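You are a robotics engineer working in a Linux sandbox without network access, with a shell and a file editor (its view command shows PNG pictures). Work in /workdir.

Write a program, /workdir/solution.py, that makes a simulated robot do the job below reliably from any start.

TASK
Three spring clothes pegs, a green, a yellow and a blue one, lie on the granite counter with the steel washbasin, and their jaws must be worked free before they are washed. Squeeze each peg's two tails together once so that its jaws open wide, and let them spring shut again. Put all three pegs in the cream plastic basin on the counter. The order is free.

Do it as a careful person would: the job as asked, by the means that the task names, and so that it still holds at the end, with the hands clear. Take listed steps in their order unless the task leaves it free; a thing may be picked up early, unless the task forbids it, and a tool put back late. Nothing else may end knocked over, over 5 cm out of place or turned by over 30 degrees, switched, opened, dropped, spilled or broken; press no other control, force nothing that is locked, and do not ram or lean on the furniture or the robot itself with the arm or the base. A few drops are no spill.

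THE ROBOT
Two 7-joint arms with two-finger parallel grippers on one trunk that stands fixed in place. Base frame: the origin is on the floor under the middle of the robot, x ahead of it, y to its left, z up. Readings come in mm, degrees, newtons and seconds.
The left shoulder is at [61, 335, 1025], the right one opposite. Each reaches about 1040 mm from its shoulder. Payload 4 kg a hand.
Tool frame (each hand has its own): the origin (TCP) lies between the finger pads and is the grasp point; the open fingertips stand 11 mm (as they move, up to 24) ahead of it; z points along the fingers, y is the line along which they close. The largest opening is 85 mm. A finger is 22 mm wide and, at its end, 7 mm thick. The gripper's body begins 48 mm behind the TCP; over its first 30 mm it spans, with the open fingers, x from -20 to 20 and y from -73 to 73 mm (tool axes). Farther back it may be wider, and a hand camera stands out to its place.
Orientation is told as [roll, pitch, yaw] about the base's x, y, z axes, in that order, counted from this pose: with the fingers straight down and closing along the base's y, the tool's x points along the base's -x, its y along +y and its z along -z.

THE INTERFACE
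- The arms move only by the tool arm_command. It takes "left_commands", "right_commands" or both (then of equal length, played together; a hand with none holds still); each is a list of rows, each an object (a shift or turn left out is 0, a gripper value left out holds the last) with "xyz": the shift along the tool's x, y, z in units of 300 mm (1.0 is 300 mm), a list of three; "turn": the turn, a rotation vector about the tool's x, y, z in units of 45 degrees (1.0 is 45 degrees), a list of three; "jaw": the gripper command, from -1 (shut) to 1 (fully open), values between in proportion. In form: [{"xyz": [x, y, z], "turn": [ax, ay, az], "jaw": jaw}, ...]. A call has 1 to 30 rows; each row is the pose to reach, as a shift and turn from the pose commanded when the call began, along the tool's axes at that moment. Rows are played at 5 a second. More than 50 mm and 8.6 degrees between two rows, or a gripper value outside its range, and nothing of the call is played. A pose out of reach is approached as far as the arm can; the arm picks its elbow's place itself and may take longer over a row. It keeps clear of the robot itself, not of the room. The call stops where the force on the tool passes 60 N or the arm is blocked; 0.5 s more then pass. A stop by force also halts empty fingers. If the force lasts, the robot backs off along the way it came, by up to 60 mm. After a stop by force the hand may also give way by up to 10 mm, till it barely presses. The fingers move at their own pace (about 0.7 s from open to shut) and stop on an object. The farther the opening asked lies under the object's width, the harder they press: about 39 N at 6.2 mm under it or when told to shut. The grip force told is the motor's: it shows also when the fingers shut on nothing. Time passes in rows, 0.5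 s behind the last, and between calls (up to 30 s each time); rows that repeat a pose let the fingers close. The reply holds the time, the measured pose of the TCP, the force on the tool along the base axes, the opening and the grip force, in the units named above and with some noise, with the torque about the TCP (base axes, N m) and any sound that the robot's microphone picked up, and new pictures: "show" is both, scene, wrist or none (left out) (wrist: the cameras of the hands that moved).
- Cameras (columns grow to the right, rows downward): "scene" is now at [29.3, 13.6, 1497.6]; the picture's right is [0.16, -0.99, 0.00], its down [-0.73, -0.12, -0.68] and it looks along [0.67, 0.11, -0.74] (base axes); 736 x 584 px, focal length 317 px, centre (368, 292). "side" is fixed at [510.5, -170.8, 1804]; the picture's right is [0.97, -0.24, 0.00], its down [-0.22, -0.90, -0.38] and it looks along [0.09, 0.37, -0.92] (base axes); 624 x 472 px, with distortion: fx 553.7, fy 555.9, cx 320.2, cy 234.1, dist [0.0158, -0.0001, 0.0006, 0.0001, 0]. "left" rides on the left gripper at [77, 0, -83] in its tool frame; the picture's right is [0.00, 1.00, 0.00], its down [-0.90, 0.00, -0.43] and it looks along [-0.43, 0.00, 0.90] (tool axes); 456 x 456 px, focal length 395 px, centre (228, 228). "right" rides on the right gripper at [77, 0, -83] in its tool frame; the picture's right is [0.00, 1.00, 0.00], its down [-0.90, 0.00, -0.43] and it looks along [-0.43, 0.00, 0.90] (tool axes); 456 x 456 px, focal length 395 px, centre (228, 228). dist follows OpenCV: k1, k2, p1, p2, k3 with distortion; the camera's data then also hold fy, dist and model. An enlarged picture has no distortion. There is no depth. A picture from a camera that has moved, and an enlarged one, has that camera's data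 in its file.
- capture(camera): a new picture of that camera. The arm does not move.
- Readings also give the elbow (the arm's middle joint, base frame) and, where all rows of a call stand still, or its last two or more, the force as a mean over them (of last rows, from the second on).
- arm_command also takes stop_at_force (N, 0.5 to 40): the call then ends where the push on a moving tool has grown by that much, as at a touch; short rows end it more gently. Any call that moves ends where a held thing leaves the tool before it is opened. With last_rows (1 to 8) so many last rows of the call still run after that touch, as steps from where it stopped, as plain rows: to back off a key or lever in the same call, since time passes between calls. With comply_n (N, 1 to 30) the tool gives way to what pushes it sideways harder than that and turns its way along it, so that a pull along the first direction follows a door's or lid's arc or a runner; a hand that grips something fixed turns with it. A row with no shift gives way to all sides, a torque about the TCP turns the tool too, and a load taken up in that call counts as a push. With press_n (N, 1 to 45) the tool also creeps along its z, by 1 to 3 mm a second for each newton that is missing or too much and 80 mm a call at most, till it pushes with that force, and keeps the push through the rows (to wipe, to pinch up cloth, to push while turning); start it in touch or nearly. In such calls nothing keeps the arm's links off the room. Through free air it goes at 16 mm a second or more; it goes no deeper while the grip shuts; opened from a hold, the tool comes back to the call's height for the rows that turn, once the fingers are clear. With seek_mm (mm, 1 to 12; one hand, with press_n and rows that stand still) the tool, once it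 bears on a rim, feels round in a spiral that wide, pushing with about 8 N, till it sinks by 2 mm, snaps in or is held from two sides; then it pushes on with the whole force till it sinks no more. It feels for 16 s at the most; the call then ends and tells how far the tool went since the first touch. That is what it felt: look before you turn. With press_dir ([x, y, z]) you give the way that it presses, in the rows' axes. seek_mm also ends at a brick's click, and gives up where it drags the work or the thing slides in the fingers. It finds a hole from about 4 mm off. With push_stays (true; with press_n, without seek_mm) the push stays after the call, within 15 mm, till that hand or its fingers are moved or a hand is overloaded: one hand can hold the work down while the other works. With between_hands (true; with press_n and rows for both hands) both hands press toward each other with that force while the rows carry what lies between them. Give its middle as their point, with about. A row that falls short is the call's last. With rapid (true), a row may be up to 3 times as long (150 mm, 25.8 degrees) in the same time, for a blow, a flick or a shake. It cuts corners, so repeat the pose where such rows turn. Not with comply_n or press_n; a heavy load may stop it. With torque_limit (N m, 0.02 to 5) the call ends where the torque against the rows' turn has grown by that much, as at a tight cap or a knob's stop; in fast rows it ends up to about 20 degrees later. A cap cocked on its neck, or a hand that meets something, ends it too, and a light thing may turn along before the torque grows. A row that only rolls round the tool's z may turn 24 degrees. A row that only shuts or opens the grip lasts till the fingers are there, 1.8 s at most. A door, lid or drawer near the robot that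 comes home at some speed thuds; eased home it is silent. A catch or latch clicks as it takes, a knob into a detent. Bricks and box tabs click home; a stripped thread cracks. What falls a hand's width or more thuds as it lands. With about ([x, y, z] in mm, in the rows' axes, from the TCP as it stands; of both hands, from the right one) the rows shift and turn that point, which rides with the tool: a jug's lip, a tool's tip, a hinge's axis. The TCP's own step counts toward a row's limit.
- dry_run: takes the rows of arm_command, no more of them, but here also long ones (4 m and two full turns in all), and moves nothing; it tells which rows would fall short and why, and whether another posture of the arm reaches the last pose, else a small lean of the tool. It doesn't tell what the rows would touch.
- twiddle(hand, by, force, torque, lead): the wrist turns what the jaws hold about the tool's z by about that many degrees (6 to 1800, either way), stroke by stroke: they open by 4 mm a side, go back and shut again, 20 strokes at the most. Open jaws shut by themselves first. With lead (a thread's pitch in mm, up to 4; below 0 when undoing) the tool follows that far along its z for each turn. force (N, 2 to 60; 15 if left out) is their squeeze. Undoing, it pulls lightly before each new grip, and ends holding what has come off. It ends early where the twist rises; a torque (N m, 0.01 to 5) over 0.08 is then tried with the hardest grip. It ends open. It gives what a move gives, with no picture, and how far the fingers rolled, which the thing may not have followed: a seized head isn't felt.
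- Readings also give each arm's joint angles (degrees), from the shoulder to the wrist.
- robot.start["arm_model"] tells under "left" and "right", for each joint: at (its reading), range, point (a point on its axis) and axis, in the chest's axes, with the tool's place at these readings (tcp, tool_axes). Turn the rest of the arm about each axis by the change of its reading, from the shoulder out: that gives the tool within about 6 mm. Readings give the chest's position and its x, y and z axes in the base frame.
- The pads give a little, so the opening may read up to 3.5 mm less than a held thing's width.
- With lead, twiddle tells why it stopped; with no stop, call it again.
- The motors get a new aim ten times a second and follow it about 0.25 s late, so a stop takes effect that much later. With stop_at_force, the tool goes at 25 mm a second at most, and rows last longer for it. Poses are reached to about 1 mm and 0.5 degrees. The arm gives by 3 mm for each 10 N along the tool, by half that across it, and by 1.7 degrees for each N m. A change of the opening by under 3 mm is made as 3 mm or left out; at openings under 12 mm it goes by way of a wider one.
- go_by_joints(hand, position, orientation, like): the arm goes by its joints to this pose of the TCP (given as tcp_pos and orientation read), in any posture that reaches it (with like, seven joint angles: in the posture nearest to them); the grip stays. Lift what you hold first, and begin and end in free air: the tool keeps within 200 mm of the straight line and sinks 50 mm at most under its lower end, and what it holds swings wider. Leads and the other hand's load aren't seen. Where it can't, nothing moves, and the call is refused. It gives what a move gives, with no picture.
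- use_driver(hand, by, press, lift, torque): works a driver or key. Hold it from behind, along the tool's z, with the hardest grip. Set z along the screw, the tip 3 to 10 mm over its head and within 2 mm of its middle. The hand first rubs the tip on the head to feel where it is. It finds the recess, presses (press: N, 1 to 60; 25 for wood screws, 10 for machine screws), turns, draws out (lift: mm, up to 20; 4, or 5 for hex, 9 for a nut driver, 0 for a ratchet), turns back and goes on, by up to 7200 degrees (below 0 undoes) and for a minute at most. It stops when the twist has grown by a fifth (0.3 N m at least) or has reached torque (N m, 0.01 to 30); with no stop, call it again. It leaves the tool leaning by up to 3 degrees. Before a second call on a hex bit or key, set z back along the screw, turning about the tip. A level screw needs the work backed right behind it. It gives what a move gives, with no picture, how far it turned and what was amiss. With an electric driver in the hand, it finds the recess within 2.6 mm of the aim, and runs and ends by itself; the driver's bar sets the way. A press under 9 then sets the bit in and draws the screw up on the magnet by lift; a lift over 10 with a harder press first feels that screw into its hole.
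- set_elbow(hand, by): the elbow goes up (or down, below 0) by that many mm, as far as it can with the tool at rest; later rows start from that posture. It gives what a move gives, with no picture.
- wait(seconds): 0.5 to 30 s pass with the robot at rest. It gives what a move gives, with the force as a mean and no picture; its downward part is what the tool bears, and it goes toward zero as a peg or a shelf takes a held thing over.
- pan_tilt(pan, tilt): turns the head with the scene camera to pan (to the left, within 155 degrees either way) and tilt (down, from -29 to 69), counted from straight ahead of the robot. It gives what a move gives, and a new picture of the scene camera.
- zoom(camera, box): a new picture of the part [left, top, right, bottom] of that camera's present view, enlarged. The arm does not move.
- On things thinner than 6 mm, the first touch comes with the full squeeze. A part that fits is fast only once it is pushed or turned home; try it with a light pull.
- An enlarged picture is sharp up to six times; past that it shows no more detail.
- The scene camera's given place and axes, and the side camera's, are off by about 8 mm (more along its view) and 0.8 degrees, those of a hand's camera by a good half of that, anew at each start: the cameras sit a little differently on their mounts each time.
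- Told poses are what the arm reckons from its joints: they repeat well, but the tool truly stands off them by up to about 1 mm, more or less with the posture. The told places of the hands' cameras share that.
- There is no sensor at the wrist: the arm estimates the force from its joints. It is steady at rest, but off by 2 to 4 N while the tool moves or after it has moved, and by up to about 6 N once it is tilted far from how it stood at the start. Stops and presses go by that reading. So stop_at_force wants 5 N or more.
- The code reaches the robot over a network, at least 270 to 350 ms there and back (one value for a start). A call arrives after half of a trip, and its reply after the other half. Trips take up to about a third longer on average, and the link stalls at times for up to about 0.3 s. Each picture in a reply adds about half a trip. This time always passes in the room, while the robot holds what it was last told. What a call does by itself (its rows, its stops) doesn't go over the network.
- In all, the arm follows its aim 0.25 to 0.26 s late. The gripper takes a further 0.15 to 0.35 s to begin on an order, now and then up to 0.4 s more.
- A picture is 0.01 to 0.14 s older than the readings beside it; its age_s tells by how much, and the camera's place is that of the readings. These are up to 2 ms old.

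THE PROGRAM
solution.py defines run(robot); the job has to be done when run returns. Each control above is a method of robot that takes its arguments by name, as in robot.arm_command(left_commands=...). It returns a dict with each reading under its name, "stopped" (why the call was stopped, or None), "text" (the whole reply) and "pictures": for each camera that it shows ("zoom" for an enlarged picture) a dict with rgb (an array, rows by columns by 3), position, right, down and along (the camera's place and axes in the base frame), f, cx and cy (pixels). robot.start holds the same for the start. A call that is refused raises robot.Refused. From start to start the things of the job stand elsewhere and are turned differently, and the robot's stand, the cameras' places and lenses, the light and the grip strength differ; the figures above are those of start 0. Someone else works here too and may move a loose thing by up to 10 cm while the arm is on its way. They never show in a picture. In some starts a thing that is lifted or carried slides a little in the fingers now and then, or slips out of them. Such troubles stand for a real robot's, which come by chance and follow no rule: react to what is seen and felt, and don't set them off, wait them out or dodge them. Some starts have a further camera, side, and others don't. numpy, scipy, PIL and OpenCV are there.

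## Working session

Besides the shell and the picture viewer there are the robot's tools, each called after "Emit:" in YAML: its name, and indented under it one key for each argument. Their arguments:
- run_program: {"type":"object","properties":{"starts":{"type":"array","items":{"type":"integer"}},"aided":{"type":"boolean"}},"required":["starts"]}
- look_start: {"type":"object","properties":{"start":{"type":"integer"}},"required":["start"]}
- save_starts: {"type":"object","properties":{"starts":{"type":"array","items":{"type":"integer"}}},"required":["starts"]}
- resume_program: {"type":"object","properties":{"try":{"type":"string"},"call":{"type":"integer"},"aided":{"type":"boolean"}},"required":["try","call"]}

Start 0 reads:
time_s: 0.0
left_tcp_pos: [375.2, 265.9, 1185.6]
left_orientation: [0.0, 0.0, 0.0]
left_wrist_force: [0.0, 0.0, 0.0]
left_moment: [0.0, 0.0, 0.0]
left_gripper_width: 85.1
left_grasp_force: 0.1
left_joint angles: [10.5, 1.6, -0.8, 79.4, 0.0, 99.1, 168.7]
left_elbow: [72.0, 332.8, 1445.1]
right_tcp_pos: [369.4, -69.8, 1155.6]
right_orientation: [0.0, 0.0, 0.1]
right_wrist_force: [0.0, 0.0, 0.0]
right_moment: [0.0, 0.0, 0.0]
right_gripper_width: 85.1
right_grasp_force: 0.1
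right_joint angles: [39.4, 12.6, -0.6, 72.0, 0.1, 95.4, 140.1]
right_elbow: [133.9, -276.1, 1435.0]
chest position: [-0.0, 0.0, 1024.8]
chest axes: [[1.0, -0.0002, 0.0], [0.0002, 1.0, 0.0], [0.0, 0.0, 1.0]]
head pan, tilt: [9.1, 47.5]
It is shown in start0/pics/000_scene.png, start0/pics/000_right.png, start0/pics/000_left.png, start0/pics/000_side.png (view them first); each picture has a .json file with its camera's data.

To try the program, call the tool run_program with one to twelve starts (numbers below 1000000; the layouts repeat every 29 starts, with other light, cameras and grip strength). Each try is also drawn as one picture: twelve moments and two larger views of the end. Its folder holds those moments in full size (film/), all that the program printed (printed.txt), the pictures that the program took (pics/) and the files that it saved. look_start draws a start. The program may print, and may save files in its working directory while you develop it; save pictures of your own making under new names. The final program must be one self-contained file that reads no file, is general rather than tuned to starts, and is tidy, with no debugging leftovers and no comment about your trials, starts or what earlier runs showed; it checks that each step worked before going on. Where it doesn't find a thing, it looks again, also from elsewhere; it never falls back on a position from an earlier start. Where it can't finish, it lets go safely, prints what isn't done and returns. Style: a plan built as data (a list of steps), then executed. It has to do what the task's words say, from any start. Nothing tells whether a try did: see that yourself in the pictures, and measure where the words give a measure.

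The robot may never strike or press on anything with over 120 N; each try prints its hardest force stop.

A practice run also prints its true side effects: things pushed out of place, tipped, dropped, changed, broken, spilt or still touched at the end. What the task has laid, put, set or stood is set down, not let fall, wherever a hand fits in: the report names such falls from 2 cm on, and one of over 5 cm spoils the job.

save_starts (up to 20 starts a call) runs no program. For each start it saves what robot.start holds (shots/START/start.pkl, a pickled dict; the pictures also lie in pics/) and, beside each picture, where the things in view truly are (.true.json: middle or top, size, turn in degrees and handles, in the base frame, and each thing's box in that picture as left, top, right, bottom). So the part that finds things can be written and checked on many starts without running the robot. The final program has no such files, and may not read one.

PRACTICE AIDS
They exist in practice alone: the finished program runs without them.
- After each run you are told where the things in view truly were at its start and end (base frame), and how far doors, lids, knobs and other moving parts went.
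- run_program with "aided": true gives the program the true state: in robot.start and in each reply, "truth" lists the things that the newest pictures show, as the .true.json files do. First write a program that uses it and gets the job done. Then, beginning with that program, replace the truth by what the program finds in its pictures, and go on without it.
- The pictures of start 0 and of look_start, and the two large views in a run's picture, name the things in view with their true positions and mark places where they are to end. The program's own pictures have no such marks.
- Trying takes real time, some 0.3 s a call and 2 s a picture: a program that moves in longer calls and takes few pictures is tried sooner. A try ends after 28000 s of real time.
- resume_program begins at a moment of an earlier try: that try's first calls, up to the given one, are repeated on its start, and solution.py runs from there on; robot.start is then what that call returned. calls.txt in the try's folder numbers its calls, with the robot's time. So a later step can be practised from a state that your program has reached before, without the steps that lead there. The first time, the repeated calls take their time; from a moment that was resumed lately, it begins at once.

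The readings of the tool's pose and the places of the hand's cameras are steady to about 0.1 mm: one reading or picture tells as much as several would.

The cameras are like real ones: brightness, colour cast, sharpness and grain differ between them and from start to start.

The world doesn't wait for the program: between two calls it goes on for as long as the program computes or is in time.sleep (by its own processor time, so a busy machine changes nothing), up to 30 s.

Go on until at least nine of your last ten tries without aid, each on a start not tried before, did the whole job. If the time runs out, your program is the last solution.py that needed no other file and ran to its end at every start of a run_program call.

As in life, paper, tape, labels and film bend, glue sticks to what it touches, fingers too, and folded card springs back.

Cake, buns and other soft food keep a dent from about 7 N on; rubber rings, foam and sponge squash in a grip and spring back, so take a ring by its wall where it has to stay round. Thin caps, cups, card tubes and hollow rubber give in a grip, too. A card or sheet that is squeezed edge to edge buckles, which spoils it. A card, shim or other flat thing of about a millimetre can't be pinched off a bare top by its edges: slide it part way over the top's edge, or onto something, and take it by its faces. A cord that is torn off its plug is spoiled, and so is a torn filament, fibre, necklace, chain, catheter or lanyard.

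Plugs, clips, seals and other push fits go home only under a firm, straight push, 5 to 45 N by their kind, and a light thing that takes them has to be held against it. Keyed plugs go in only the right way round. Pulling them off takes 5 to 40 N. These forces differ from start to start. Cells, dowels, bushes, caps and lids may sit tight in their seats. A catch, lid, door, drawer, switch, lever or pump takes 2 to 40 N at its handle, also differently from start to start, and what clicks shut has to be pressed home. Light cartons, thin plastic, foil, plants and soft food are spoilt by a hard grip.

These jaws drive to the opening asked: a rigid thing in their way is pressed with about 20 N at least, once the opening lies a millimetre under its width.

```bash
cd /workdir; ls -laR . | head -50; cat start0/pics/*.json; nproc; free -g; python3 -c "import sys, numpy, scipy, cv2, PIL; print(sys.version, numpy.__version__, scipy.__version__, cv2.__version__, PIL.__version__)"; pip list 2>/dev/null
```

```text
.:
total 16
drwxr-xr-x  4 agent agent 4096 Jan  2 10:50 .
drwxr-xr-x 22 root  root  4096 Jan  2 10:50 ..
drwxr-xr-x  2 agent agent 4096 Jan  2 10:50 pics
drwxr-xr-x  3 agent agent 4096 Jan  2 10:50 start0

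./pics:
total 8
drwxr-xr-x 2 agent agent 4096 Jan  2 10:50 .
drwxr-xr-x 4 agent agent 4096 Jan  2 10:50 ..

./start0:
total 12
drwxr-xr-x 3 agent agent 4096 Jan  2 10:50 .
drwxr-xr-x 4 agent agent 4096 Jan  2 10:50 ..
drwxr-xr-x 2 agent agent 4096 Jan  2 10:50 pics

./start0/pics:
total 1940
drwxr-xr-x 2 agent agent   4096 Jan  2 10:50 .
drwxr-xr-x 3 agent agent   4096 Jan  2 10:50 ..
-rw-r--r-- 1 agent agent    193 Jan  1  1970 000_left.json
-rw-r--r-- 1 agent agent 350751 Jan  1  1970 000_left.png
-rw-r--r-- 1 agent agent    191 Jan  1  1970 000_right.json
-rw-r--r-- 1 agent agent 334247 Jan  1  1970 000_right.png
-rw-r--r-- 1 agent agent    193 Jan  1  1970 000_scene.json
-rw-r--r-- 1 agent agent 792350 Jan  1  1970 000_scene.png
-rw-r--r-- 1 agent agent    272 Jan  1  1970 000_side.json
-rw-r--r-- 1 agent agent 478564 Jan  1  1970 000_side.png
{"position": [297.9, 265.2, 1267.3], "right": [0.0007, 1.0, 0.0008], "down": [0.9022, -0.0011, 0.4313], "along": [0.4313, 0.0003, -0.9022], "f": 395.1, "cx": 228.0, "cy": 228.0, "age_s": 0.015}{"position": [292.0, -69.6, 1239.3], "right": [-0.0002, 1.0, 0.001], "down": [0.9022, -0.0002, 0.4314], "along": [0.4314, 0.001, -0.9022], "f": 395.1, "cx": 228.0, "cy": 228.0, "age_s": 0.04}{"position": [29.3, 13.6, 1497.6], "right": [0.1577, -0.9875, 0.0], "down": [-0.7277, -0.1162, -0.676], "along": [0.6676, 0.1066, -0.7369], "f": 316.7, "cx": 368.0, "cy": 292.0, "age_s": 0.032}{"position": [510.5, -170.8, 1804.0], "right": [0.97, -0.243, 0.0], "down": [-0.2247, -0.8967, -0.3813], "along": [0.0927, 0.3699, -0.9244], "f": 553.7, "cx": 320.2, "cy": 234.1, "fy": 555.9, "dist": [0.0158, -0.0001, 0.0006, 0.0001, 0], "model": "radial", "age_s": 0.123}2
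               total        used        free      shared  buff/cache   available
Mem:               3           0           3           0           0           3
Swap:              0           0           0
3.13.15 (main, Aug  5 2026, 12:25:43) [GCC 15.3.0] 2.3.5 1.16.1 4.12.0 12.3.0
```

View /workdir/start0/pics/000_scene.png

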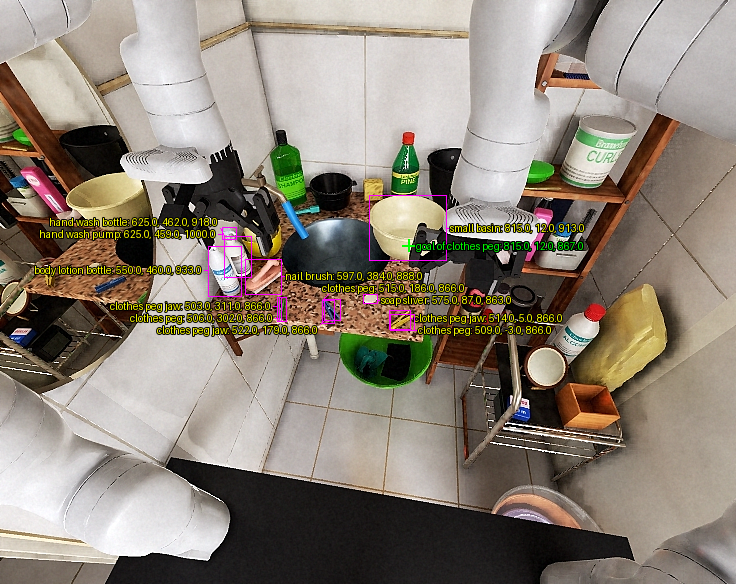

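View /workdir/start0/pics/000_side.png

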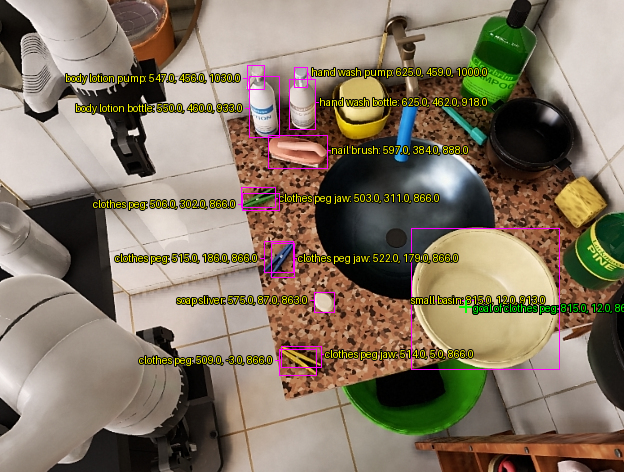

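View /workdir/start0/pics/000_left.png

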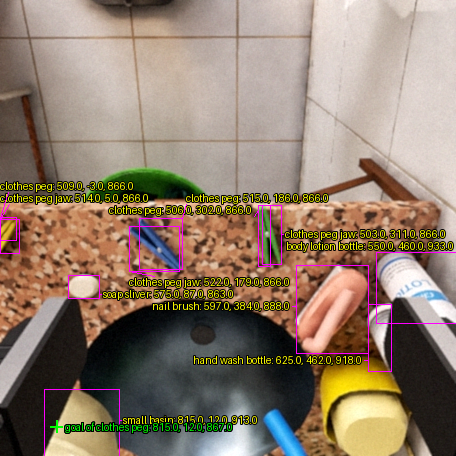

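View /workdir/start0/pics/000_right.png

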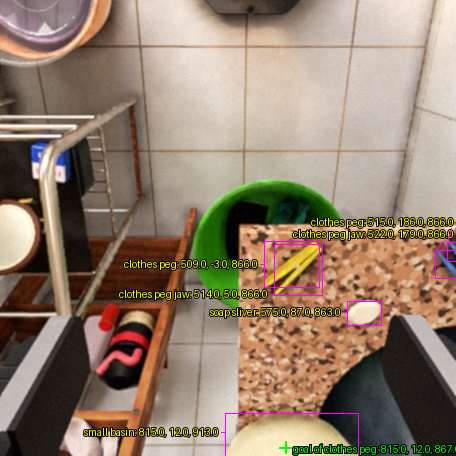

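Emit:
save_starts:
  starts: [0,1,2,3,4,5,6,7,8,9,10,11,12,13,14,15,16,17,18,19]

```text
shots/0: start.pkl, pics/000_scene.true.json, pics/000_right.true.json, pics/000_left.true.json, pics/000_side.true.json
shots/1: start.pkl, pics/000_scene.true.json, pics/000_right.true.json, pics/000_left.true.json, pics/000_side.true.json
shots/2: start.pkl, pics/000_scene.true.json, pics/000_right.true.json, pics/000_left.true.json, pics/000_side.true.json
shots/3: start.pkl, pics/000_scene.true.json, pics/000_right.true.json, pics/000_left.true.json, pics/000_side.true.json
shots/4: start.pkl, pics/000_scene.true.json, pics/000_right.true.json, pics/000_left.true.json, pics/000_side.true.json
shots/5: start.pkl, pics/000_scene.true.json, pics/000_right.true.json, pics/000_left.true.json, pics/000_side.true.json
shots/6: start.pkl, pics/000_scene.true.json, pics/000_right.true.json, pics/000_left.true.json, pics/000_side.true.json
shots/7: start.pkl, pics/000_scene.true.json, pics/000_right.true.json, pics/000_left.true.json, pics/000_side.true.json
shots/8: start.pkl, pics/000_scene.true.json, pics/000_right.true.json, pics/000_left.true.json, pics/000_side.true.json
shots/9: start.pkl, pics/000_scene.true.json, pics/000_right.true.json, pics/000_left.true.json, pics/000_side.true.json
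shots/10: start.pkl, pics/000_scene.true.json, pics/000_right.true.json, pics/000_left.true.json, pics/000_side.true.json
shots/11: start.pkl, pics/000_scene.true.json, pics/000_right.true.json, pics/000_left.true.json, pics/000_side.true.json
shots/12: start.pkl, pics/000_scene.true.json, pics/000_right.true.json, pics/000_left.true.json, pics/000_side.true.json
shots/13: start.pkl, pics/000_scene.true.json, pics/000_right.true.json, pics/000_left.true.json, pics/000_side.true.json
shots/14: start.pkl, pics/000_scene.true.json, pics/000_right.true.json, pics/000_left.true.json, pics/000_side.true.json
shots/15: start.pkl, pics/000_scene.true.json, pics/000_right.true.json, pics/000_left.true.json, pics/000_side.true.json
shots/16: start.pkl, pics/000_scene.true.json, pics/000_right.true.json, pics/000_left.true.json, pics/000_side.true.json
shots/17: start.pkl, pics/000_scene.true.json, pics/000_right.true.json, pics/000_left.true.json, pics/000_side.true.json
shots/18: start.pkl, pics/000_scene.true.json, pics/000_right.true.json, pics/000_left.true.json, pics/000_side.true.json
shots/19: start.pkl, pics/000_scene.true.json, pics/000_right.true.json, pics/000_left.true.json, pics/000_side.true.json
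```

```bash
cd /workdir; ls -R shots/0; cat shots/0/pics/000_scene.true.json; echo; python3 -c "
import pickle,pprint
d=pickle.load(open('shots/0/start.pkl','rb'))
for k,v in d.items():
    if k=='pictures':
        for c,p in v.items(): print(c,{a:(b if a!='rgb' else b.shape) for a,b in p.items()})
    else: print(k, ':', v)
"
```

```text
shots/0:
pics
start.pkl

shots/0/pics:
000_left.json
000_left.png
000_left.true.json
000_right.json
000_right.png
000_right.true.json
000_scene.json
000_scene.png
000_scene.true.json
000_side.json
000_side.png
000_side.true.json
{"time_s": 0.0, "things": [{"name": "clothes peg jaw", "centre": [503.0, 311.0, 866.0], "moves": "turns", "axis": [0.0, 0.01, -1.0], "pivot": [501.0, 306.0, 865.0], "now": -0.0, "shut_open": [0.0, 17.0], "box": [277, 297, 281, 321]}, {"name": "clothes peg", "centre": [506.0, 302.0, 866.0], "size": [72.0, 8.0, 11.0], "yaw": -167.0, "tilt": 0, "foot_top_z": [860.0, 871.0], "box": [279, 297, 286, 321]}, {"name": "small basin", "centre": [815.0, 12.0, 913.0], "size": [212.0, 207.0, 105.0], "yaw": -90.0, "tilt": 0, "foot_top_z": [860.0, 966.0], "box": [369, 195, 446, 260]}, {"name": "clothes peg jaw", "centre": [514.0, 5.0, 866.0], "moves": "turns", "axis": [0.0, 0.01, -1.0], "pivot": [509.0, 4.0, 865.0], "now": -0.0, "shut_open": [0.0, 17.0], "box": [389, 310, 410, 329]}, {"name": "clothes peg", "centre": [509.0, -3.0, 866.0], "size": [72.0, 8.0, 11.0], "yaw": 137.0, "tilt": 0, "foot_top_z": [860.0, 871.0], "box": [390, 314, 414, 330]}, {"name": "clothes peg jaw", "centre": [522.0, 179.0, 866.0], "moves": "turns", "axis": [0.01, -0.01, -1.0], "pivot": [521.0, 184.0, 865.0], "now": -0.0, "shut_open": [0.0, 17.0], "box": [324, 299, 340, 320]}, {"name": "clothes peg", "centre": [515.0, 186.0, 866.0], "size": [72.0,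 8.0, 11.0], "yaw": 40.0, "tilt": 0, "foot_top_z": [860.0, 871.0], "box": [322, 300, 334, 323]}, {"name": "body lotion pump", "centre": [547.0, 456.0, 1030.0], "handles": [[550.0, 460.0, 1038.0]], "moves": "slides", "axis": [0.0, 0.0, -1.0], "now": -0.0, "shut_open": [0.0, 13.0]}, {"name": "hand wash pump", "centre": [625.0, 459.0, 1000.0], "handles": [[625.0, 462.0, 1008.0]], "moves": "slides", "axis": [0.0, 0.0, -1.0], "now": -0.0, "shut_open": [0.0, 13.0], "box": [222, 227, 236, 239]}, {"name": "body lotion bottle", "centre": [550.0, 460.0, 933.0], "size": [46.0, 46.0, 147.0], "yaw": -40.0, "tilt": 0, "foot_top_z": [860.0, 1007.0], "box": [208, 246, 241, 296]}, {"name": "soap sliver", "centre": [575.0, 87.0, 863.0], "size": [40.0, 32.0, 7.0], "yaw": -60.0, "tilt": 0, "foot_top_z": [860.0, 867.0], "box": [363, 294, 377, 303]}, {"name": "nail brush", "centre": [597.0, 384.0, 888.0], "size": [114.0, 48.0, 57.0], "yaw": -28.0, "tilt": 0, "foot_top_z": [860.0, 917.0], "box": [245, 259, 281, 294]}, {"name": "hand wash bottle", "centre": [625.0, 462.0, 918.0], "size": [48.0, 48.0, 117.0], "yaw": -10.0, "tilt": 0, "foot_top_z": [860.0, 977.0], "box": [224, 236, 251, 277]}]}
stopped : None
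text : time_s: 0.0
left_tcp_pos: [375.2, 265.9, 1185.6]
left_orientation: [0.0, 0.0, 0.0]
left_wrist_force: [0.0, 0.0, 0.0]
left_moment: [0.0, 0.0, 0.0]
left_gripper_width: 85.1
left_grasp_force: 0.1
left_joint angles: [10.5, 1.6, -0.8, 79.4, 0.0, 99.1, 168.7]
left_elbow: [72.0, 332.8, 1445.1]
right_tcp_pos: [369.4, -69.8, 1155.6]
right_orientation: [0.0, 0.0, 0.1]
right_wrist_force: [0.0, 0.0, 0.0]
right_moment: [0.0, 0.0, 0.0]
right_gripper_width: 85.1
right_grasp_force: 0.1
right_joint angles: [39.4, 12.6, -0.6, 72.0, 0.1, 95.4, 140.1]
right_elbow: [133.9, -276.1, 1435.0]
chest position: [-0.0, 0.0, 1024.8]
chest axes: [[1.0, -0.0002, 0.0], [0.0002, 1.0, 0.0], [0.0, 0.0, 1.0]]
head pan, tilt: [9.1, 47.5]
time_s : 0.0
left_tcp_pos : [375.2, 265.9, 1185.6]
left_orientation : [0.0, 0.0, 0.0]
left_wrist_force : [0.0, 0.0, 0.0]
left_moment : [0.0, 0.0, 0.0]
left_gripper_width : 85.1
left_grasp_force : 0.1
left_joint angles : [10.5, 1.6, -0.8, 79.4, 0.0, 99.1, 168.7]
left_elbow : [72.0, 332.8, 1445.1]
right_tcp_pos : [369.4, -69.8, 1155.6]
right_orientation : [0.0, 0.0, 0.1]
right_wrist_force : [0.0, 0.0, 0.0]
right_moment : [0.0, 0.0, 0.0]
right_gripper_width : 85.1
right_grasp_force : 0.1
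right_joint angles : [39.4, 12.6, -0.6, 72.0, 0.1, 95.4, 140.1]
right_elbow : [133.9, -276.1, 1435.0]
chest position : [-0.0, 0.0, 1024.8]
chest axes : [[1.0, -0.0002, 0.0], [0.0002, 1.0, 0.0], [0.0, 0.0, 1.0]]
head pan, tilt : [9.1, 47.5]
scene {'position': array([  29.3,   13.6, 1497.6]), 'right': array([ 0.1577, -0.9875,  0.    ]), 'down': array([-0.7277, -0.1162, -0.676 ]), 'along': array([ 0.6676,  0.1066, -0.7369]), 'f': 316.7, 'cx': 368.0, 'cy': 292.0, 'age_s': 0.032, 'rgb': (584, 736, 3)}
right {'position': array([ 292. ,  -69.6, 1239.3]), 'right': array([-2.e-04,  1.e+00,  1.e-03]), 'down': array([ 9.022e-01, -2.000e-04,  4.314e-01]), 'along': array([ 0.4314,  0.001 , -0.9022]), 'f': 395.1, 'cx': 228.0, 'cy': 228.0, 'age_s': 0.04, 'rgb': (456, 456, 3)}
left {'position': array([ 297.9,  265.2, 1267.3]), 'right': array([7.e-04, 1.e+00, 8.e-04]), 'down': array([ 0.9022, -0.0011,  0.4313]), 'along': array([ 4.313e-01,  3.000e-04, -9.022e-01]), 'f': 395.1, 'cx': 228.0, 'cy': 228.0, 'age_s': 0.015, 'rgb': (456, 456, 3)}
side {'position': array([ 510.5, -170.8, 1804. ]), 'right': array([ 0.97 , -0.243,  0.   ]), 'down': array([-0.2247, -0.8967, -0.3813]), 'along': array([ 0.0927,  0.3699, -0.9244]), 'f': 553.7, 'cx': 320.2, 'cy': 234.1, 'fy': 555.9, 'dist': array([ 0.0158, -0.0001,  0.0006,  0.0001,  0.    ]), 'model': 'radial', 'age_s': 0.123, 'rgb': (472, 624, 3)}
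arm_model : {'left': {'at': [10.47, 1.55, -0.83, 79.35, 0.02, 99.11, 168.7], 'range': [[-175.0, 175.0], [-126.0, 126.0], [-175.0, 175.0], [2.0, 145.0], [-175.0, 175.0], [-117.0, 117.0], [-175.0, 175.0]], 'point': [[60.0, 330.0, -128.4], [61.0, 335.3, 0.0], [67.7, 340.5, 210.3], [72.1, 333.2, 420.6], [272.7, 286.7, 453.5], [375.2, 266.0, 470.3], [375.2, 265.9, 302.8]], 'axis': [[0.0, 0.0, -1.0], [0.1816, 0.9834, 0.0], [0.0267, -0.0049, 0.9996], [0.1958, 0.9806, -0.0004], [0.9683, -0.1933, 0.158], [0.1958, 0.9807, 0.0], [-0.0002, 0.0001, -1.0]], 'slides': [False, False, False, False, False, False, False], 'tcp': [375.1, 265.9, 160.8], 'tool_axes': [[-1.0, -0.0002, 0.0002], [-0.0002, 1.0, 0.0001], [-0.0002, 0.0001, -1.0]]}, 'right': {'at': [39.44, 12.57, -0.59, 72.03, 0.11, 95.39, 140.06], 'range': [[-175.0, 175.0], [-126.0, 126.0], [-175.0, 175.0], [2.0, 145.0], [-175.0, 175.0], [-117.0, 117.0], [-175.0, 175.0]], 'point': [[60.0, -330.0, -128.4], [63.4, -334.2, 0.0], [102.8, -310.0, 205.3], [134.1, -276.0, 410.7], [288.9, -137.8, 430.3], [369.6, -69.9, 440.3], [369.5, -69.7, 272.8]], 'axis': [[0.0, 0.0, 1.0], [-0.6352, 0.7723, 0.0], [-0.168, -0.1382, -0.976], [-0.6429, 0.7659, 0.0022], [-0.7627, -0.6399, -0.0941], [-0.6428, 0.766, 0.0003], [0.0, -0.0004, 1.0]], 'slides': [False, False, False, False, False, False, False], 'tcp': [369.5, -69.6, 130.8], 'tool_axes': [[-1.0, -0.0011, 0.0], [-0.0011, 1.0, 0.0004], [0.0, 0.0004, -1.0]]}}
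```

```bash
cd /workdir; python3 -c "
import pickle,json,glob
for s in range(20):
    d=pickle.load(open(f'shots/{s}/start.pkl','rb'))
    print('==',s,'L',d['left_tcp_pos'],d['left_orientation'],'R',d['right_tcp_pos'],d['right_orientation'],'head',d['head pan, tilt'],'chest',d['chest position'],{c:(p['rgb'].shape[:2],p['f']) for c,p in d['pictures'].items()})
    seen={}
    for f in glob.glob(f'shots/{s}/pics/*.true.json'):
        for t in json.load(open(f))['things']:
            seen[(t['name'],tuple(t['centre']))]=t
    for k,t in sorted(seen.items()):
        if 'pump' in k[0]: continue
        print('   ',t['name'],t['centre'],t.get('size'),t.get('yaw'),t.get('foot_top_z'),t.get('pivot'),t.get('shut_open'))
"
```

```text
== 0 L [375.2, 265.9, 1185.6] [0.0, 0.0, 0.0] R [369.4, -69.8, 1155.6] [0.0, 0.0, 0.1] head [9.1, 47.5] chest [-0.0, 0.0, 1024.8] {'scene': ((584, 736), 316.7), 'right': ((456, 456), 395.1), 'left': ((456, 456), 395.1), 'side': ((472, 624), 553.7)}
    body lotion bottle [550.0, 460.0, 933.0] [46.0, 46.0, 147.0] -40.0 [860.0, 1007.0] None None
    clothes peg [506.0, 302.0, 866.0] [72.0, 8.0, 11.0] -167.0 [860.0, 871.0] None None
    clothes peg [509.0, -3.0, 866.0] [72.0, 8.0, 11.0] 137.0 [860.0, 871.0] None None
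    clothes peg [515.0, 186.0, 866.0] [72.0, 8.0, 11.0] 40.0 [860.0, 871.0] None None
    clothes peg jaw [503.0, 311.0, 866.0] None None None [501.0, 306.0, 865.0] [0.0, 17.0]
    clothes peg jaw [514.0, 5.0, 866.0] None None None [509.0, 4.0, 865.0] [0.0, 17.0]
    clothes peg jaw [522.0, 179.0, 866.0] None None None [521.0, 184.0, 865.0] [0.0, 17.0]
    hand wash bottle [625.0, 462.0, 918.0] [48.0, 48.0, 117.0] -10.0 [860.0, 977.0] None None
    nail brush [597.0, 384.0, 888.0] [114.0, 48.0, 57.0] -28.0 [860.0, 917.0] None None
    small basin [815.0, 12.0, 913.0] [212.0, 207.0, 105.0] -90.0 [860.0, 966.0] None None
    soap sliver [575.0, 87.0, 863.0] [40.0, 32.0, 7.0] -60.0 [860.0, 867.0] None None
== 1 L [336.7, 168.2, 1213.6] [0.0, 0.0, 0.0] R [369.6, -70.4, 1155.6] [0.0, 0.0, 0.0] head [14.8, 49.1] chest [0.0, -0.1, 1024.8] {'scene': ((584, 736), 320.1), 'right': ((456, 456), 395.1), 'left': ((456, 456), 395.1), 'side': ((472, 624), 579.6)}
    clothes peg [493.0, 273.0, 866.0] [72.0, 8.0, 11.0] 128.0 [860.0, 871.0] None None
    clothes peg [515.0, -25.0, 866.0] [72.0, 8.0, 11.0] 79.0 [860.0, 871.0] None None
    clothes peg [600.0, 0.0, 866.0] [72.0, 8.0, 11.0] -62.0 [860.0, 871.0] None None
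    clothes peg jaw [500.0, 280.0, 866.0] None None None [495.0, 279.0, 865.0] [0.0, 17.0]
    clothes peg jaw [525.0, -26.0, 866.0] None None None [521.0, -22.0, 865.0] [0.0, 17.0]
    clothes peg jaw [593.0, -5.0, 866.0] None None None [598.0, -6.0, 865.0] [0.0, 17.0]
    small basin [815.0, 12.0, 913.0] [212.0, 207.0, 105.0] -90.0 [860.0, 966.0] None None
    soap sliver [575.0, 87.0, 863.0] [40.0, 32.0, 7.0] -60.0 [860.0, 867.0] None None
== 2 L [343.9, 305.6, 1235.0] [0.0, 0.0, 0.0] R [456.4, -55.2, 1180.9] [0.0, 0.0, 0.0] head [20.7, 41.2] chest [-0.1, 0.1, 1024.9] {'scene': ((584, 736), 337.4), 'right': ((456, 456), 395.1), 'left': ((456, 456), 395.1), 'side': ((472, 624), 396.7)}
    body lotion bottle [550.0, 510.0, 933.0] [46.0, 46.0, 147.0] -40.0 [860.0, 1007.0] None None
    clothes peg [501.0, 172.0, 866.0] [72.0, 8.0, 11.0] 105.0 [860.0, 871.0] None None
    clothes peg [501.0, 375.0, 866.0] [72.0, 8.0, 11.0] -69.0 [860.0, 871.0] None None
    clothes peg [617.0, 118.0, 866.0] [72.0, 8.0, 11.0] -69.0 [860.0, 871.0] None None
    clothes peg jaw [492.0, 370.0, 866.0] None None None [498.0, 369.0, 865.0] [0.0, 17.0]
    clothes peg jaw [510.0, 175.0, 866.0] None None None [505.0, 177.0, 865.0] [0.0, 17.0]
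    clothes peg jaw [608.0, 113.0, 866.0] None None None [613.0, 112.0, 865.0] [0.0, 17.0]
    small basin [815.0, 62.0, 913.0] [212.0, 207.0, 105.0] -90.0 [860.0, 966.0] None None
    soap sliver [575.0, 137.0, 863.0] [40.0, 32.0, 7.0] -60.0 [860.0, 867.0] None None
== 3 L [377.7, 261.3, 1155.5] [-0.1, 0.1, 0.0] R [362.1, -101.8, 1155.7] [0.0, 0.0, 0.0] head [16.6, 48.3] chest [-0.0, 0.2, 1024.8] {'scene': ((584, 736), 325.1), 'right': ((456, 456), 395.1), 'left': ((456, 456), 395.1), 'side': ((472, 624), 368.2)}
    body lotion bottle [550.0, 510.0, 933.0] [46.0, 46.0, 147.0] -40.0 [860.0, 1007.0] None None
    clothes peg [499.0, 224.0, 866.0] [72.0, 8.0, 11.0] 106.0 [860.0, 871.0] None None
    clothes peg [515.0, 123.0, 866.0] [72.0, 8.0, 11.0] 75.0 [860.0, 871.0] None None
    clothes peg [576.0, 46.0, 866.0] [72.0, 8.0, 11.0] -66.0 [860.0, 871.0] None None
    clothes peg jaw [508.0, 227.0, 866.0] None None None [503.0, 229.0, 865.0] [0.0, 17.0]
    clothes peg jaw [525.0, 122.0, 866.0] None None None [521.0, 126.0, 865.0] [0.0, 17.0]
    clothes peg jaw [568.0, 41.0, 866.0] None None None [574.0, 40.0, 865.0] [0.0, 17.0]
    hand wash bottle [625.0, 512.0, 918.0] [48.0, 48.0, 117.0] -10.0 [860.0, 977.0] None None
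    nail brush [597.0, 434.0, 888.0] [114.0, 48.0, 57.0] -28.0 [860.0, 917.0] None None
    small basin [815.0, 62.0, 913.0] [212.0, 207.0, 105.0] -90.0 [860.0, 966.0] None None
    soap sliver [575.0, 137.0, 863.0] [40.0, 32.0, 7.0] -60.0 [860.0, 867.0] None None
== 4 L [405.6, 216.1, 1155.7] [0.0, 0.0, 0.0] R [357.9, -116.3, 1155.6] [0.0, 0.0, 0.0] head [8.9, 50.0] chest [0.1, 0.0, 1024.7] {'scene': ((584, 736), 293.1), 'right': ((456, 456), 395.1), 'left': ((456, 456), 395.1), 'side': ((472, 624), 553.4)}
    body lotion bottle [550.0, 460.0, 933.0] [46.0, 46.0, 147.0] -40.0 [860.0, 1007.0] None None
    clothes peg [531.0, 176.0, 866.0] [72.0, 8.0, 11.0] 56.0 [860.0, 871.0] None None
    clothes peg [589.0, 0.0, 866.0] [72.0, 8.0, 11.0] 177.0 [860.0, 871.0] None None
    clothes peg [589.0, 40.0, 866.0] [72.0, 8.0, 11.0] 153.0 [860.0, 871.0] None None
    clothes peg jaw [540.0, 171.0, 866.0] None None None [537.0, 176.0, 865.0] [0.0, 17.0]
    clothes peg jaw [588.0, 10.0, 866.0] None None None [585.0, 5.0, 865.0] [0.0, 17.0]
    clothes peg jaw [592.0, 49.0, 866.0] None None None [587.0, 46.0, 865.0] [0.0, 17.0]
    hand wash bottle [625.0, 462.0, 918.0] [48.0, 48.0, 117.0] -10.0 [860.0, 977.0] None None
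    nail brush [597.0, 384.0, 888.0] [114.0, 48.0, 57.0] -28.0 [860.0, 917.0] None None
    small basin [815.0, 12.0, 913.0] [212.0, 207.0, 105.0] -90.0 [860.0, 966.0] None None
    soap sliver [575.0, 87.0, 863.0] [40.0, 32.0, 7.0] -60.0 [860.0, 867.0] None None
== 5 L [342.9, 154.1, 1214.1] [-0.1, 0.0, 0.1] R [359.5, -110.6, 1155.6] [0.0, 0.0, 0.0] head [5.2, 38.0] chest [-0.1, 0.0, 1024.8] {'scene': ((584, 736), 348.0), 'right': ((456, 456), 395.1), 'left': ((456, 456), 395.1), 'side': ((472, 624), 545.3)}
    clothes peg [498.0, 46.0, 866.0] [72.0, 8.0, 11.0] 65.0 [860.0, 871.0] None None
    clothes peg [549.0, 169.0, 866.0] [72.0, 8.0, 11.0] -49.0 [860.0, 871.0] None None
    clothes peg [610.0, -10.0, 866.0] [72.0, 8.0, 11.0] -5.0 [860.0, 871.0] None None
    clothes peg jaw [507.0, 43.0, 866.0] None None None [504.0, 48.0, 865.0] [0.0, 17.0]
    clothes peg jaw [542.0, 162.0, 866.0] None None None [548.0, 163.0, 865.0] [0.0, 17.0]
    clothes peg jaw [611.0, -20.0, 866.0] None None None [614.0, -15.0, 865.0] [0.0, 17.0]
    small basin [815.0, 12.0, 913.0] [212.0, 207.0, 105.0] -90.0 [860.0, 966.0] None None
    soap sliver [575.0, 87.0, 863.0] [40.0, 32.0, 7.0] -60.0 [860.0, 867.0] None None
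== 6 L [367.5, 276.5, 1177.3] [0.0, 0.0, 0.0] R [367.5, -81.6, 1155.8] [0.0, 0.0, 0.0] head [21.9, 52.3] chest [-0.0, -0.1, 1024.8] {'scene': ((584, 736), 280.8), 'right': ((456, 456), 395.1), 'left': ((456, 456), 395.1), 'side': ((472, 624), 603.7)}
    body lotion bottle [550.0, 460.0, 933.0] [46.0, 46.0, 147.0] -40.0 [860.0, 1007.0] None None
    clothes peg [500.0, 36.0, 866.0] [72.0, 8.0, 11.0] -70.0 [860.0, 871.0] None None
    clothes peg [560.0, 15.0, 866.0] [72.0, 8.0, 11.0] -103.0 [860.0, 871.0] None None
    clothes peg [569.0, 276.0, 866.0] [72.0, 8.0, 11.0] -179.0 [860.0, 871.0] None None
    clothes peg jaw [491.0, 31.0, 866.0] None None None [496.0, 30.0, 865.0] [0.0, 17.0]
    clothes peg jaw [550.0, 16.0, 866.0] None None None [554.0, 12.0, 865.0] [0.0, 17.0]
    clothes peg jaw [568.0, 286.0, 866.0] None None None [565.0, 281.0, 865.0] [0.0, 17.0]
    hand wash bottle [625.0, 462.0, 918.0] [48.0, 48.0, 117.0] -10.0 [860.0, 977.0] None None
    nail brush [597.0, 384.0, 888.0] [114.0, 48.0, 57.0] -28.0 [860.0, 917.0] None None
    small basin [815.0, 12.0, 913.0] [212.0, 207.0, 105.0] -90.0 [860.0, 966.0] None None
    soap sliver [575.0, 87.0, 863.0] [40.0, 32.0, 7.0] -60.0 [860.0, 867.0] None None
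== 7 L [402.9, 221.0, 1155.8] [0.0, 0.0, 0.0] R [352.2, -133.0, 1176.8] [0.0, 0.0, -0.1] head [10.3, 34.8] chest [-0.1, 0.0, 1024.8] {'scene': ((584, 736), 326.8), 'right': ((456, 456), 395.1), 'left': ((456, 456), 395.1), 'side': ((472, 624), 447.0)}
    body lotion bottle [550.0, 460.0, 933.0] [46.0, 46.0, 147.0] -40.0 [860.0, 1007.0] None None
    clothes peg [553.0, 240.0, 866.0] [72.0, 8.0, 11.0] -17.0 [860.0, 871.0] None None
    clothes peg [582.0, -29.0, 866.0] [72.0, 8.0, 11.0] 178.0 [860.0, 871.0] None None
    clothes peg [630.0, 36.0, 866.0] [72.0, 8.0, 11.0] -63.0 [860.0, 871.0] None None
    clothes peg jaw [552.0, 230.0, 866.0] None None None [556.0, 234.0, 865.0] [0.0, 17.0]
    clothes peg jaw [581.0, -20.0, 866.0] None None None [578.0, -24.0, 865.0] [0.0, 17.0]
    clothes peg jaw [623.0, 31.0, 866.0] None None None [628.0, 30.0, 865.0] [0.0, 17.0]
    hand wash bottle [625.0, 462.0, 918.0] [48.0, 48.0, 117.0] -10.0 [860.0, 977.0] None None
    nail brush [597.0, 384.0, 888.0] [114.0, 48.0, 57.0] -28.0 [860.0, 917.0] None None
    small basin [815.0, 12.0, 913.0] [212.0, 207.0, 105.0] -90.0 [860.0, 966.0] None None
    soap sliver [575.0, 87.0, 863.0] [40.0, 32.0, 7.0] -60.0 [860.0, 867.0] None None
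== 8 L [338.2, 166.2, 1211.6] [0.1, -0.2, -0.4] R [420.2, -187.5, 1155.0] [-0.1, 0.0, 0.0] head [17.7, 51.3] chest [0.1, 0.3, 1024.7] {'scene': ((584, 736), 322.2), 'right': ((456, 456), 395.1), 'left': ((456, 456), 395.1), 'side': ((472, 624), 460.9)}
    clothes peg [523.0, 113.0, 866.0] [72.0, 8.0, 11.0] 92.0 [860.0, 871.0] None None
    clothes peg [536.0, 24.0, 866.0] [72.0, 8.0, 11.0] 157.0 [860.0, 871.0] None None
    clothes peg [604.0, 10.0, 866.0] [72.0, 8.0, 11.0] 80.0 [860.0, 871.0] None None
    clothes peg jaw [533.0, 114.0, 866.0] None None None [528.0, 117.0, 865.0] [0.0, 17.0]
    clothes peg jaw [539.0, 34.0, 866.0] None None None [534.0, 30.0, 865.0] [0.0, 17.0]
    clothes peg jaw [614.0, 9.0, 866.0] None None None [610.0, 13.0, 865.0] [0.0, 17.0]
    small basin [815.0, 12.0, 913.0] [212.0, 207.0, 105.0] -90.0 [860.0, 966.0] None None
    soap sliver [575.0, 87.0, 863.0] [40.0, 32.0, 7.0] -60.0 [860.0, 867.0] None None
== 9 L [300.2, 226.9, 1248.4] [0.0, 0.0, 0.0] R [360.6, -106.2, 1199.4] [-0.1, 0.1, 0.0] head [17.9, 40.8] chest [0.0, -0.0, 1024.9] {'scene': ((584, 736), 340.0), 'right': ((456, 456), 395.1), 'left': ((456, 456), 395.1), 'side': ((472, 624), 405.2)}
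    clothes peg [550.0, 36.0, 866.0] [72.0, 8.0, 11.0] 112.0 [860.0, 871.0] None None
    clothes peg [567.0, 268.0, 866.0] [72.0, 8.0, 11.0] 114.0 [860.0, 871.0] None None
    clothes peg [648.0, 70.0, 866.0] [72.0, 8.0, 11.0] -129.0 [860.0, 871.0] None None
    clothes peg jaw [558.0, 41.0, 866.0] None None None [552.0, 42.0, 865.0] [0.0, 17.0]
    clothes peg jaw [575.0, 273.0, 866.0] None None None [569.0, 274.0, 865.0] [0.0, 17.0]
    clothes peg jaw [640.0, 75.0, 866.0] None None None [642.0, 70.0, 865.0] [0.0, 17.0]
    small basin [815.0, 62.0, 913.0] [212.0, 207.0, 105.0] -90.0 [860.0, 966.0] None None
== 10 L [313.1, 209.7, 1239.6] [0.0, 0.0, -0.1] R [369.1, -70.2, 1155.7] [0.1, 0.1, -0.1] head [-7.2, 41.7] chest [0.0, -0.0, 1024.7] {'scene': ((584, 736), 283.3), 'right': ((456, 456), 395.1), 'left': ((456, 456), 395.1), 'side': ((472, 624), 635.9)}
    clothes peg [521.0, 88.0, 866.0] [72.0, 8.0, 11.0] -83.0 [860.0, 871.0] None None
    clothes peg [531.0, 181.0, 866.0] [72.0, 8.0, 11.0] -104.0 [860.0, 871.0] None None
    clothes peg [603.0, 29.0, 866.0] [72.0, 8.0, 11.0] 24.0 [860.0, 871.0] None None
    clothes peg jaw [512.0, 85.0, 866.0] None None None [517.0, 83.0, 865.0] [0.0, 17.0]
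    clothes peg jaw [521.0, 182.0, 866.0] None None None [525.0, 178.0, 865.0] [0.0, 17.0]
    clothes peg jaw [608.0, 21.0, 866.0] None None None [609.0, 27.0, 865.0] [0.0, 17.0]
    small basin [815.0, 62.0, 913.0] [212.0, 207.0, 105.0] -90.0 [860.0, 966.0] None None
    soap sliver [575.0, 137.0, 863.0] [40.0, 32.0, 7.0] -60.0 [860.0, 867.0] None None
== 11 L [319.6, 199.9, 1231.1] [0.0, -0.1, 0.1] R [369.2, -72.4, 1183.4] [0.0, 0.0, -0.1] head [3.3, 49.1] chest [-0.0, -0.0, 1024.8] {'scene': ((584, 736), 298.3), 'right': ((456, 456), 395.1), 'left': ((456, 456), 395.1), 'side': ((472, 624), 553.5)}
    clothes peg [494.0, 209.0, 866.0] [72.0, 8.0, 11.0] -89.0 [860.0, 871.0] None None
    clothes peg [525.0, 10.0, 866.0] [72.0, 8.0, 11.0] -90.0 [860.0, 871.0] None None
    clothes peg [580.0, 4.0, 866.0] [72.0, 8.0, 11.0] 29.0 [860.0, 871.0] None None
    clothes peg jaw [484.0, 208.0, 866.0] None None None [489.0, 205.0, 865.0] [0.0, 17.0]
    clothes peg jaw [515.0, 9.0, 866.0] None None None [520.0, 6.0, 865.0] [0.0, 17.0]
    clothes peg jaw [585.0, -4.0, 866.0] None None None [585.0, 2.0, 865.0] [0.0, 17.0]
    small basin [815.0, 12.0, 913.0] [212.0, 207.0, 105.0] -90.0 [860.0, 966.0] None None
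    soap sliver [575.0, 87.0, 863.0] [40.0, 32.0, 7.0] -60.0 [860.0, 867.0] None None
== 12 L [395.7, 234.6, 1155.6] [0.1, -0.1, 0.1] R [369.9, -67.9, 1155.7] [0.0, 0.0, 0.0] head [4.6, 39.1] chest [-0.1, -0.1, 1024.9] {'scene': ((584, 736), 283.7), 'right': ((456, 456), 395.1), 'left': ((456, 456), 395.1), 'side': ((472, 624), 428.6)}
    body lotion bottle [550.0, 460.0, 933.0] [46.0, 46.0, 147.0] -40.0 [860.0, 1007.0] None None
    clothes peg [534.0, -21.0, 866.0] [72.0, 8.0, 11.0] -150.0 [860.0, 871.0] None None
    clothes peg [540.0, 177.0, 866.0] [72.0, 8.0, 11.0] -52.0 [860.0, 871.0] None None
    clothes peg [555.0, 251.0, 866.0] [72.0, 8.0, 11.0] 168.0 [860.0, 871.0] None None
    clothes peg jaw [529.0, -14.0, 866.0] None None None [529.0, -19.0, 865.0] [0.0, 17.0]
    clothes peg jaw [533.0, 170.0, 866.0] None None None [538.0, 171.0, 865.0] [0.0, 17.0]
    clothes peg jaw [556.0, 261.0, 866.0] None None None [552.0, 257.0, 865.0] [0.0, 17.0]
    hand wash bottle [625.0, 462.0, 918.0] [48.0, 48.0, 117.0] -10.0 [860.0, 977.0] None None
    nail brush [597.0, 384.0, 888.0] [114.0, 48.0, 57.0] -28.0 [860.0, 917.0] None None
    small basin [815.0, 12.0, 913.0] [212.0, 207.0, 105.0] -90.0 [860.0, 966.0] None None
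    soap sliver [575.0, 87.0, 863.0] [40.0, 32.0, 7.0] -60.0 [860.0, 867.0] None None
== 13 L [333.9, 173.3, 1218.2] [0.0, 0.0, 0.0] R [369.2, -72.2, 1154.6] [-0.1, 0.1, 0.0] head [9.9, 55.2] chest [0.1, 0.0, 1024.9] {'scene': ((584, 736), 274.6), 'right': ((456, 456), 395.1), 'left': ((456, 456), 395.1), 'side': ((472, 624), 405.8)}
    body lotion bottle [500.0, 460.0, 933.0] [46.0, 46.0, 147.0] -40.0 [860.0, 1007.0] None None
    clothes peg [454.0, 226.0, 866.0] [72.0, 8.0, 11.0] 24.0 [860.0, 871.0] None None
    clothes peg [479.0, 79.0, 866.0] [72.0, 8.0, 11.0] 95.0 [860.0, 871.0] None None
    clothes peg [626.0, 33.0, 866.0] [72.0, 8.0, 11.0] -92.0 [860.0, 871.0] None None
    clothes peg jaw [459.0, 218.0, 866.0] None None None [460.0, 224.0, 865.0] [0.0, 17.0]
    clothes peg jaw [488.0, 81.0, 866.0] None None None [484.0, 83.0, 865.0] [0.0, 17.0]
    clothes peg jaw [616.0, 32.0, 866.0] None None None [621.0, 29.0, 865.0] [0.0, 17.0]
    small basin [765.0, 12.0, 913.0] [212.0, 207.0, 105.0] -90.0 [860.0, 966.0] None None
    soap sliver [525.0, 87.0, 863.0] [40.0, 32.0, 7.0] -60.0 [860.0, 867.0] None None
== 14 L [290.6, 239.4, 1237.8] [0.0, -0.2, 0.1] R [372.6, -53.6, 1155.2] [-0.1, 0.1, 0.0] head [-7.2, 48.5] chest [-0.0, 0.2, 1024.9] {'scene': ((584, 736), 284.1), 'right': ((456, 456), 395.1), 'left': ((456, 456), 395.1), 'side': ((472, 624), 407.1)}
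    clothes peg [455.0, 145.0, 866.0] [72.0, 8.0, 11.0] -92.0 [860.0, 871.0] None None
    clothes peg [507.0, 216.0, 866.0] [72.0, 8.0, 11.0] 41.0 [860.0, 871.0] None None
    clothes peg [616.0, 36.0, 866.0] [72.0, 8.0, 11.0] 64.0 [860.0, 871.0] None None
    clothes peg jaw [445.0, 144.0, 866.0] None None None [450.0, 141.0, 865.0] [0.0, 17.0]
    clothes peg jaw [514.0, 209.0, 866.0] None None None [513.0, 215.0, 865.0] [0.0, 17.0]
    clothes peg jaw [625.0, 33.0, 866.0] None None None [622.0, 37.0, 865.0] [0.0, 17.0]
    small basin [765.0, 62.0, 913.0] [212.0, 207.0, 105.0] -90.0 [860.0, 966.0] None None
    soap sliver [525.0, 137.0, 863.0] [40.0, 32.0, 7.0] -60.0 [860.0, 867.0] None None
== 15 L [400.2, 227.0, 1155.6] [0.0, 0.0, 0.0] R [369.3, -70.9, 1155.7] [0.0, 0.0, 0.0] head [-3.1, 45.4] chest [0.1, -0.1, 1024.7] {'scene': ((584, 736), 327.1), 'right': ((456, 456), 395.1), 'left': ((456, 456), 395.1), 'side': ((472, 624), 634.8)}
    body lotion bottle [550.0, 460.0, 933.0] [46.0, 46.0, 147.0] -40.0 [860.0, 1007.0] None None
    clothes peg [505.0, 85.0, 866.0] [72.0, 8.0, 11.0] 88.0 [860.0, 871.0] None None
    clothes peg [527.0, -24.0, 866.0] [72.0, 8.0, 11.0] -106.0 [860.0, 871.0] None None
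    clothes peg [577.0, 273.0, 866.0] [72.0, 8.0, 11.0] 64.0 [860.0, 871.0] None None
    clothes peg jaw [515.0, 86.0, 866.0] None None None [510.0, 89.0, 865.0] [0.0, 17.0]
    clothes peg jaw [517.0, -23.0, 866.0] None None None [521.0, -27.0, 865.0] [0.0, 17.0]
    clothes peg jaw [586.0, 270.0, 866.0] None None None [583.0, 274.0, 865.0] [0.0, 17.0]
    hand wash bottle [625.0, 462.0, 918.0] [48.0, 48.0, 117.0] -10.0 [860.0, 977.0] None None
    nail brush [597.0, 384.0, 888.0] [114.0, 48.0, 57.0] -28.0 [860.0, 917.0] None None
    small basin [815.0, 12.0, 913.0] [212.0, 207.0, 105.0] -90.0 [860.0, 966.0] None None
    soap sliver [575.0, 87.0, 863.0] [40.0, 32.0, 7.0] -60.0 [860.0, 867.0] None None
== 16 L [357.1, 290.4, 1184.3] [0.1, -0.2, -0.1] R [456.3, -54.7, 1155.6] [0.0, 0.0, -0.1] head [14.9, 35.2] chest [0.2, 0.1, 1024.9] {'scene': ((584, 736), 330.9), 'right': ((456, 456), 395.1), 'left': ((456, 456), 395.1), 'side': ((472, 624), 595.3)}
    body lotion bottle [550.0, 510.0, 933.0] [46.0, 46.0, 147.0] -40.0 [860.0, 1007.0] None None
    clothes peg [503.0, 191.0, 866.0] [72.0, 8.0, 11.0] -25.0 [860.0, 871.0] None None
    clothes peg [522.0, 272.0, 866.0] [72.0, 8.0, 11.0] 50.0 [860.0, 871.0] None None
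    clothes peg [535.0, 27.0, 866.0] [72.0, 8.0, 11.0] -49.0 [860.0, 871.0] None None
    clothes peg jaw [500.0, 182.0, 866.0] None None None [505.0, 185.0, 865.0] [0.0, 17.0]
    clothes peg jaw [528.0, 20.0, 866.0] None None None [534.0, 21.0, 865.0] [0.0, 17.0]
    clothes peg jaw [530.0, 267.0, 866.0] None None None [529.0, 272.0, 865.0] [0.0, 17.0]
    hand wash bottle [625.0, 512.0, 918.0] [48.0, 48.0, 117.0] -10.0 [860.0, 977.0] None None
    nail brush [597.0, 434.0, 888.0] [114.0, 48.0, 57.0] -28.0 [860.0, 917.0] None None
    small basin [815.0, 62.0, 913.0] [212.0, 207.0, 105.0] -90.0 [860.0, 966.0] None None
    soap sliver [575.0, 137.0, 863.0] [40.0, 32.0, 7.0] -60.0 [860.0, 867.0] None None
== 17 L [328.0, 184.4, 1201.6] [0.0, 0.0, 0.0] R [363.8, -97.0, 1155.5] [0.0, 0.0, -0.1] head [-1.1, 37.9] chest [0.1, 0.2, 1024.8] {'scene': ((584, 736), 332.4), 'right': ((456, 456), 395.1), 'left': ((456, 456), 395.1), 'side': ((472, 624), 423.5)}
    body lotion bottle [550.0, 460.0, 933.0] [46.0, 46.0, 147.0] -40.0 [860.0, 1007.0] None None
    clothes peg [518.0, 249.0, 866.0] [72.0, 8.0, 11.0] -16.0 [860.0, 871.0] None None
    clothes peg [555.0, 164.0, 866.0] [72.0, 8.0, 11.0] 161.0 [860.0, 871.0] None None
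    clothes peg [563.0, -4.0, 866.0] [72.0, 8.0, 11.0] -1.0 [860.0, 871.0] None None
    clothes peg jaw [517.0, 239.0, 866.0] None None None [521.0, 243.0, 865.0] [0.0, 17.0]
    clothes peg jaw [557.0, 174.0, 866.0] None None None [553.0, 170.0, 865.0] [0.0, 17.0]
    clothes peg jaw [564.0, -14.0, 866.0] None None None [567.0, -9.0, 865.0] [0.0, 17.0]
    small basin [815.0, 12.0, 913.0] [212.0, 207.0, 105.0] -90.0 [860.0, 966.0] None None
    soap sliver [575.0, 87.0, 863.0] [40.0, 32.0, 7.0] -60.0 [860.0, 867.0] None None
== 18 L [379.3, 261.3, 1176.6] [-0.1, 0.0, 0.2] R [369.9, -67.7, 1155.5] [0.0, 0.0, 0.0] head [20.3, 49.2] chest [0.0, -0.0, 1025.0] {'scene': ((584, 736), 299.4), 'right': ((456, 456), 395.1), 'left': ((456, 456), 395.1), 'side': ((472, 624), 635.2)}
    body lotion bottle [500.0, 510.0, 933.0] [46.0, 46.0, 147.0] -40.0 [860.0, 1007.0] None None
    clothes peg [486.0, 71.0, 866.0] [72.0, 8.0, 11.0] -170.0 [860.0, 871.0] None None
    clothes peg [534.0, 12.0, 866.0] [72.0, 8.0, 11.0] 157.0 [860.0, 871.0] None None
    clothes peg [561.0, 121.0, 866.0] [72.0, 8.0, 11.0] -91.0 [860.0, 871.0] None None
    clothes peg jaw [483.0, 80.0, 866.0] None None None [481.0, 75.0, 865.0] [0.0, 17.0]
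    clothes peg jaw [537.0, 21.0, 866.0] None None None [532.0, 18.0, 865.0] [0.0, 17.0]
    clothes peg jaw [551.0, 120.0, 866.0] None None None [556.0, 117.0, 865.0] [0.0, 17.0]
    hand wash bottle [575.0, 512.0, 918.0] [48.0, 48.0, 117.0] -10.0 [860.0, 977.0] None None
    nail brush [547.0, 434.0, 888.0] [114.0, 48.0, 57.0] -28.0 [860.0, 917.0] None None
    small basin [765.0, 62.0, 913.0] [212.0, 207.0, 105.0] -90.0 [860.0, 966.0] None None
    soap sliver [525.0, 137.0, 863.0] [40.0, 32.0, 7.0] -60.0 [860.0, 867.0] None None
== 19 L [396.3, 233.3, 1155.7] [0.0, 0.0, 0.0] R [369.5, -71.6, 1155.5] [0.0, 0.0, -0.1] head [13.7, 45.8] chest [-0.1, -0.0, 1024.7] {'scene': ((584, 736), 311.5), 'right': ((456, 456), 395.1), 'left': ((456, 456), 395.1), 'side': ((472, 624), 527.5)}
    body lotion bottle [550.0, 510.0, 933.0] [46.0, 46.0, 147.0] -40.0 [860.0, 1007.0] None None
    clothes peg [516.0, 343.0, 866.0] [72.0, 8.0, 11.0] 8.0 [860.0, 871.0] None None
    clothes peg [527.0, 18.0, 866.0] [72.0, 8.0, 11.0] -38.0 [860.0, 871.0] None None
    clothes peg [610.0, 89.0, 866.0] [72.0, 8.0, 11.0] 165.0 [860.0, 871.0] None None
    clothes peg jaw [519.0, 334.0, 866.0] None None None [521.0, 339.0, 865.0] [0.0, 17.0]
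    clothes peg jaw [522.0, 10.0, 866.0] None None None [527.0, 12.0, 865.0] [0.0, 17.0]
    clothes peg jaw [611.0, 99.0, 866.0] None None None [607.0, 95.0, 865.0] [0.0, 17.0]
    hand wash bottle [625.0, 512.0, 918.0] [48.0, 48.0, 117.0] -10.0 [860.0, 977.0] None None
    nail brush [597.0, 434.0, 888.0] [114.0, 48.0, 57.0] -28.0 [860.0, 917.0] None None
    small basin [815.0, 62.0, 913.0] [212.0, 207.0, 105.0] -90.0 [860.0, 966.0] None None
    soap sliver [575.0, 137.0, 863.0] [40.0, 32.0, 7.0] -60.0 [860.0, 867.0] None None
```

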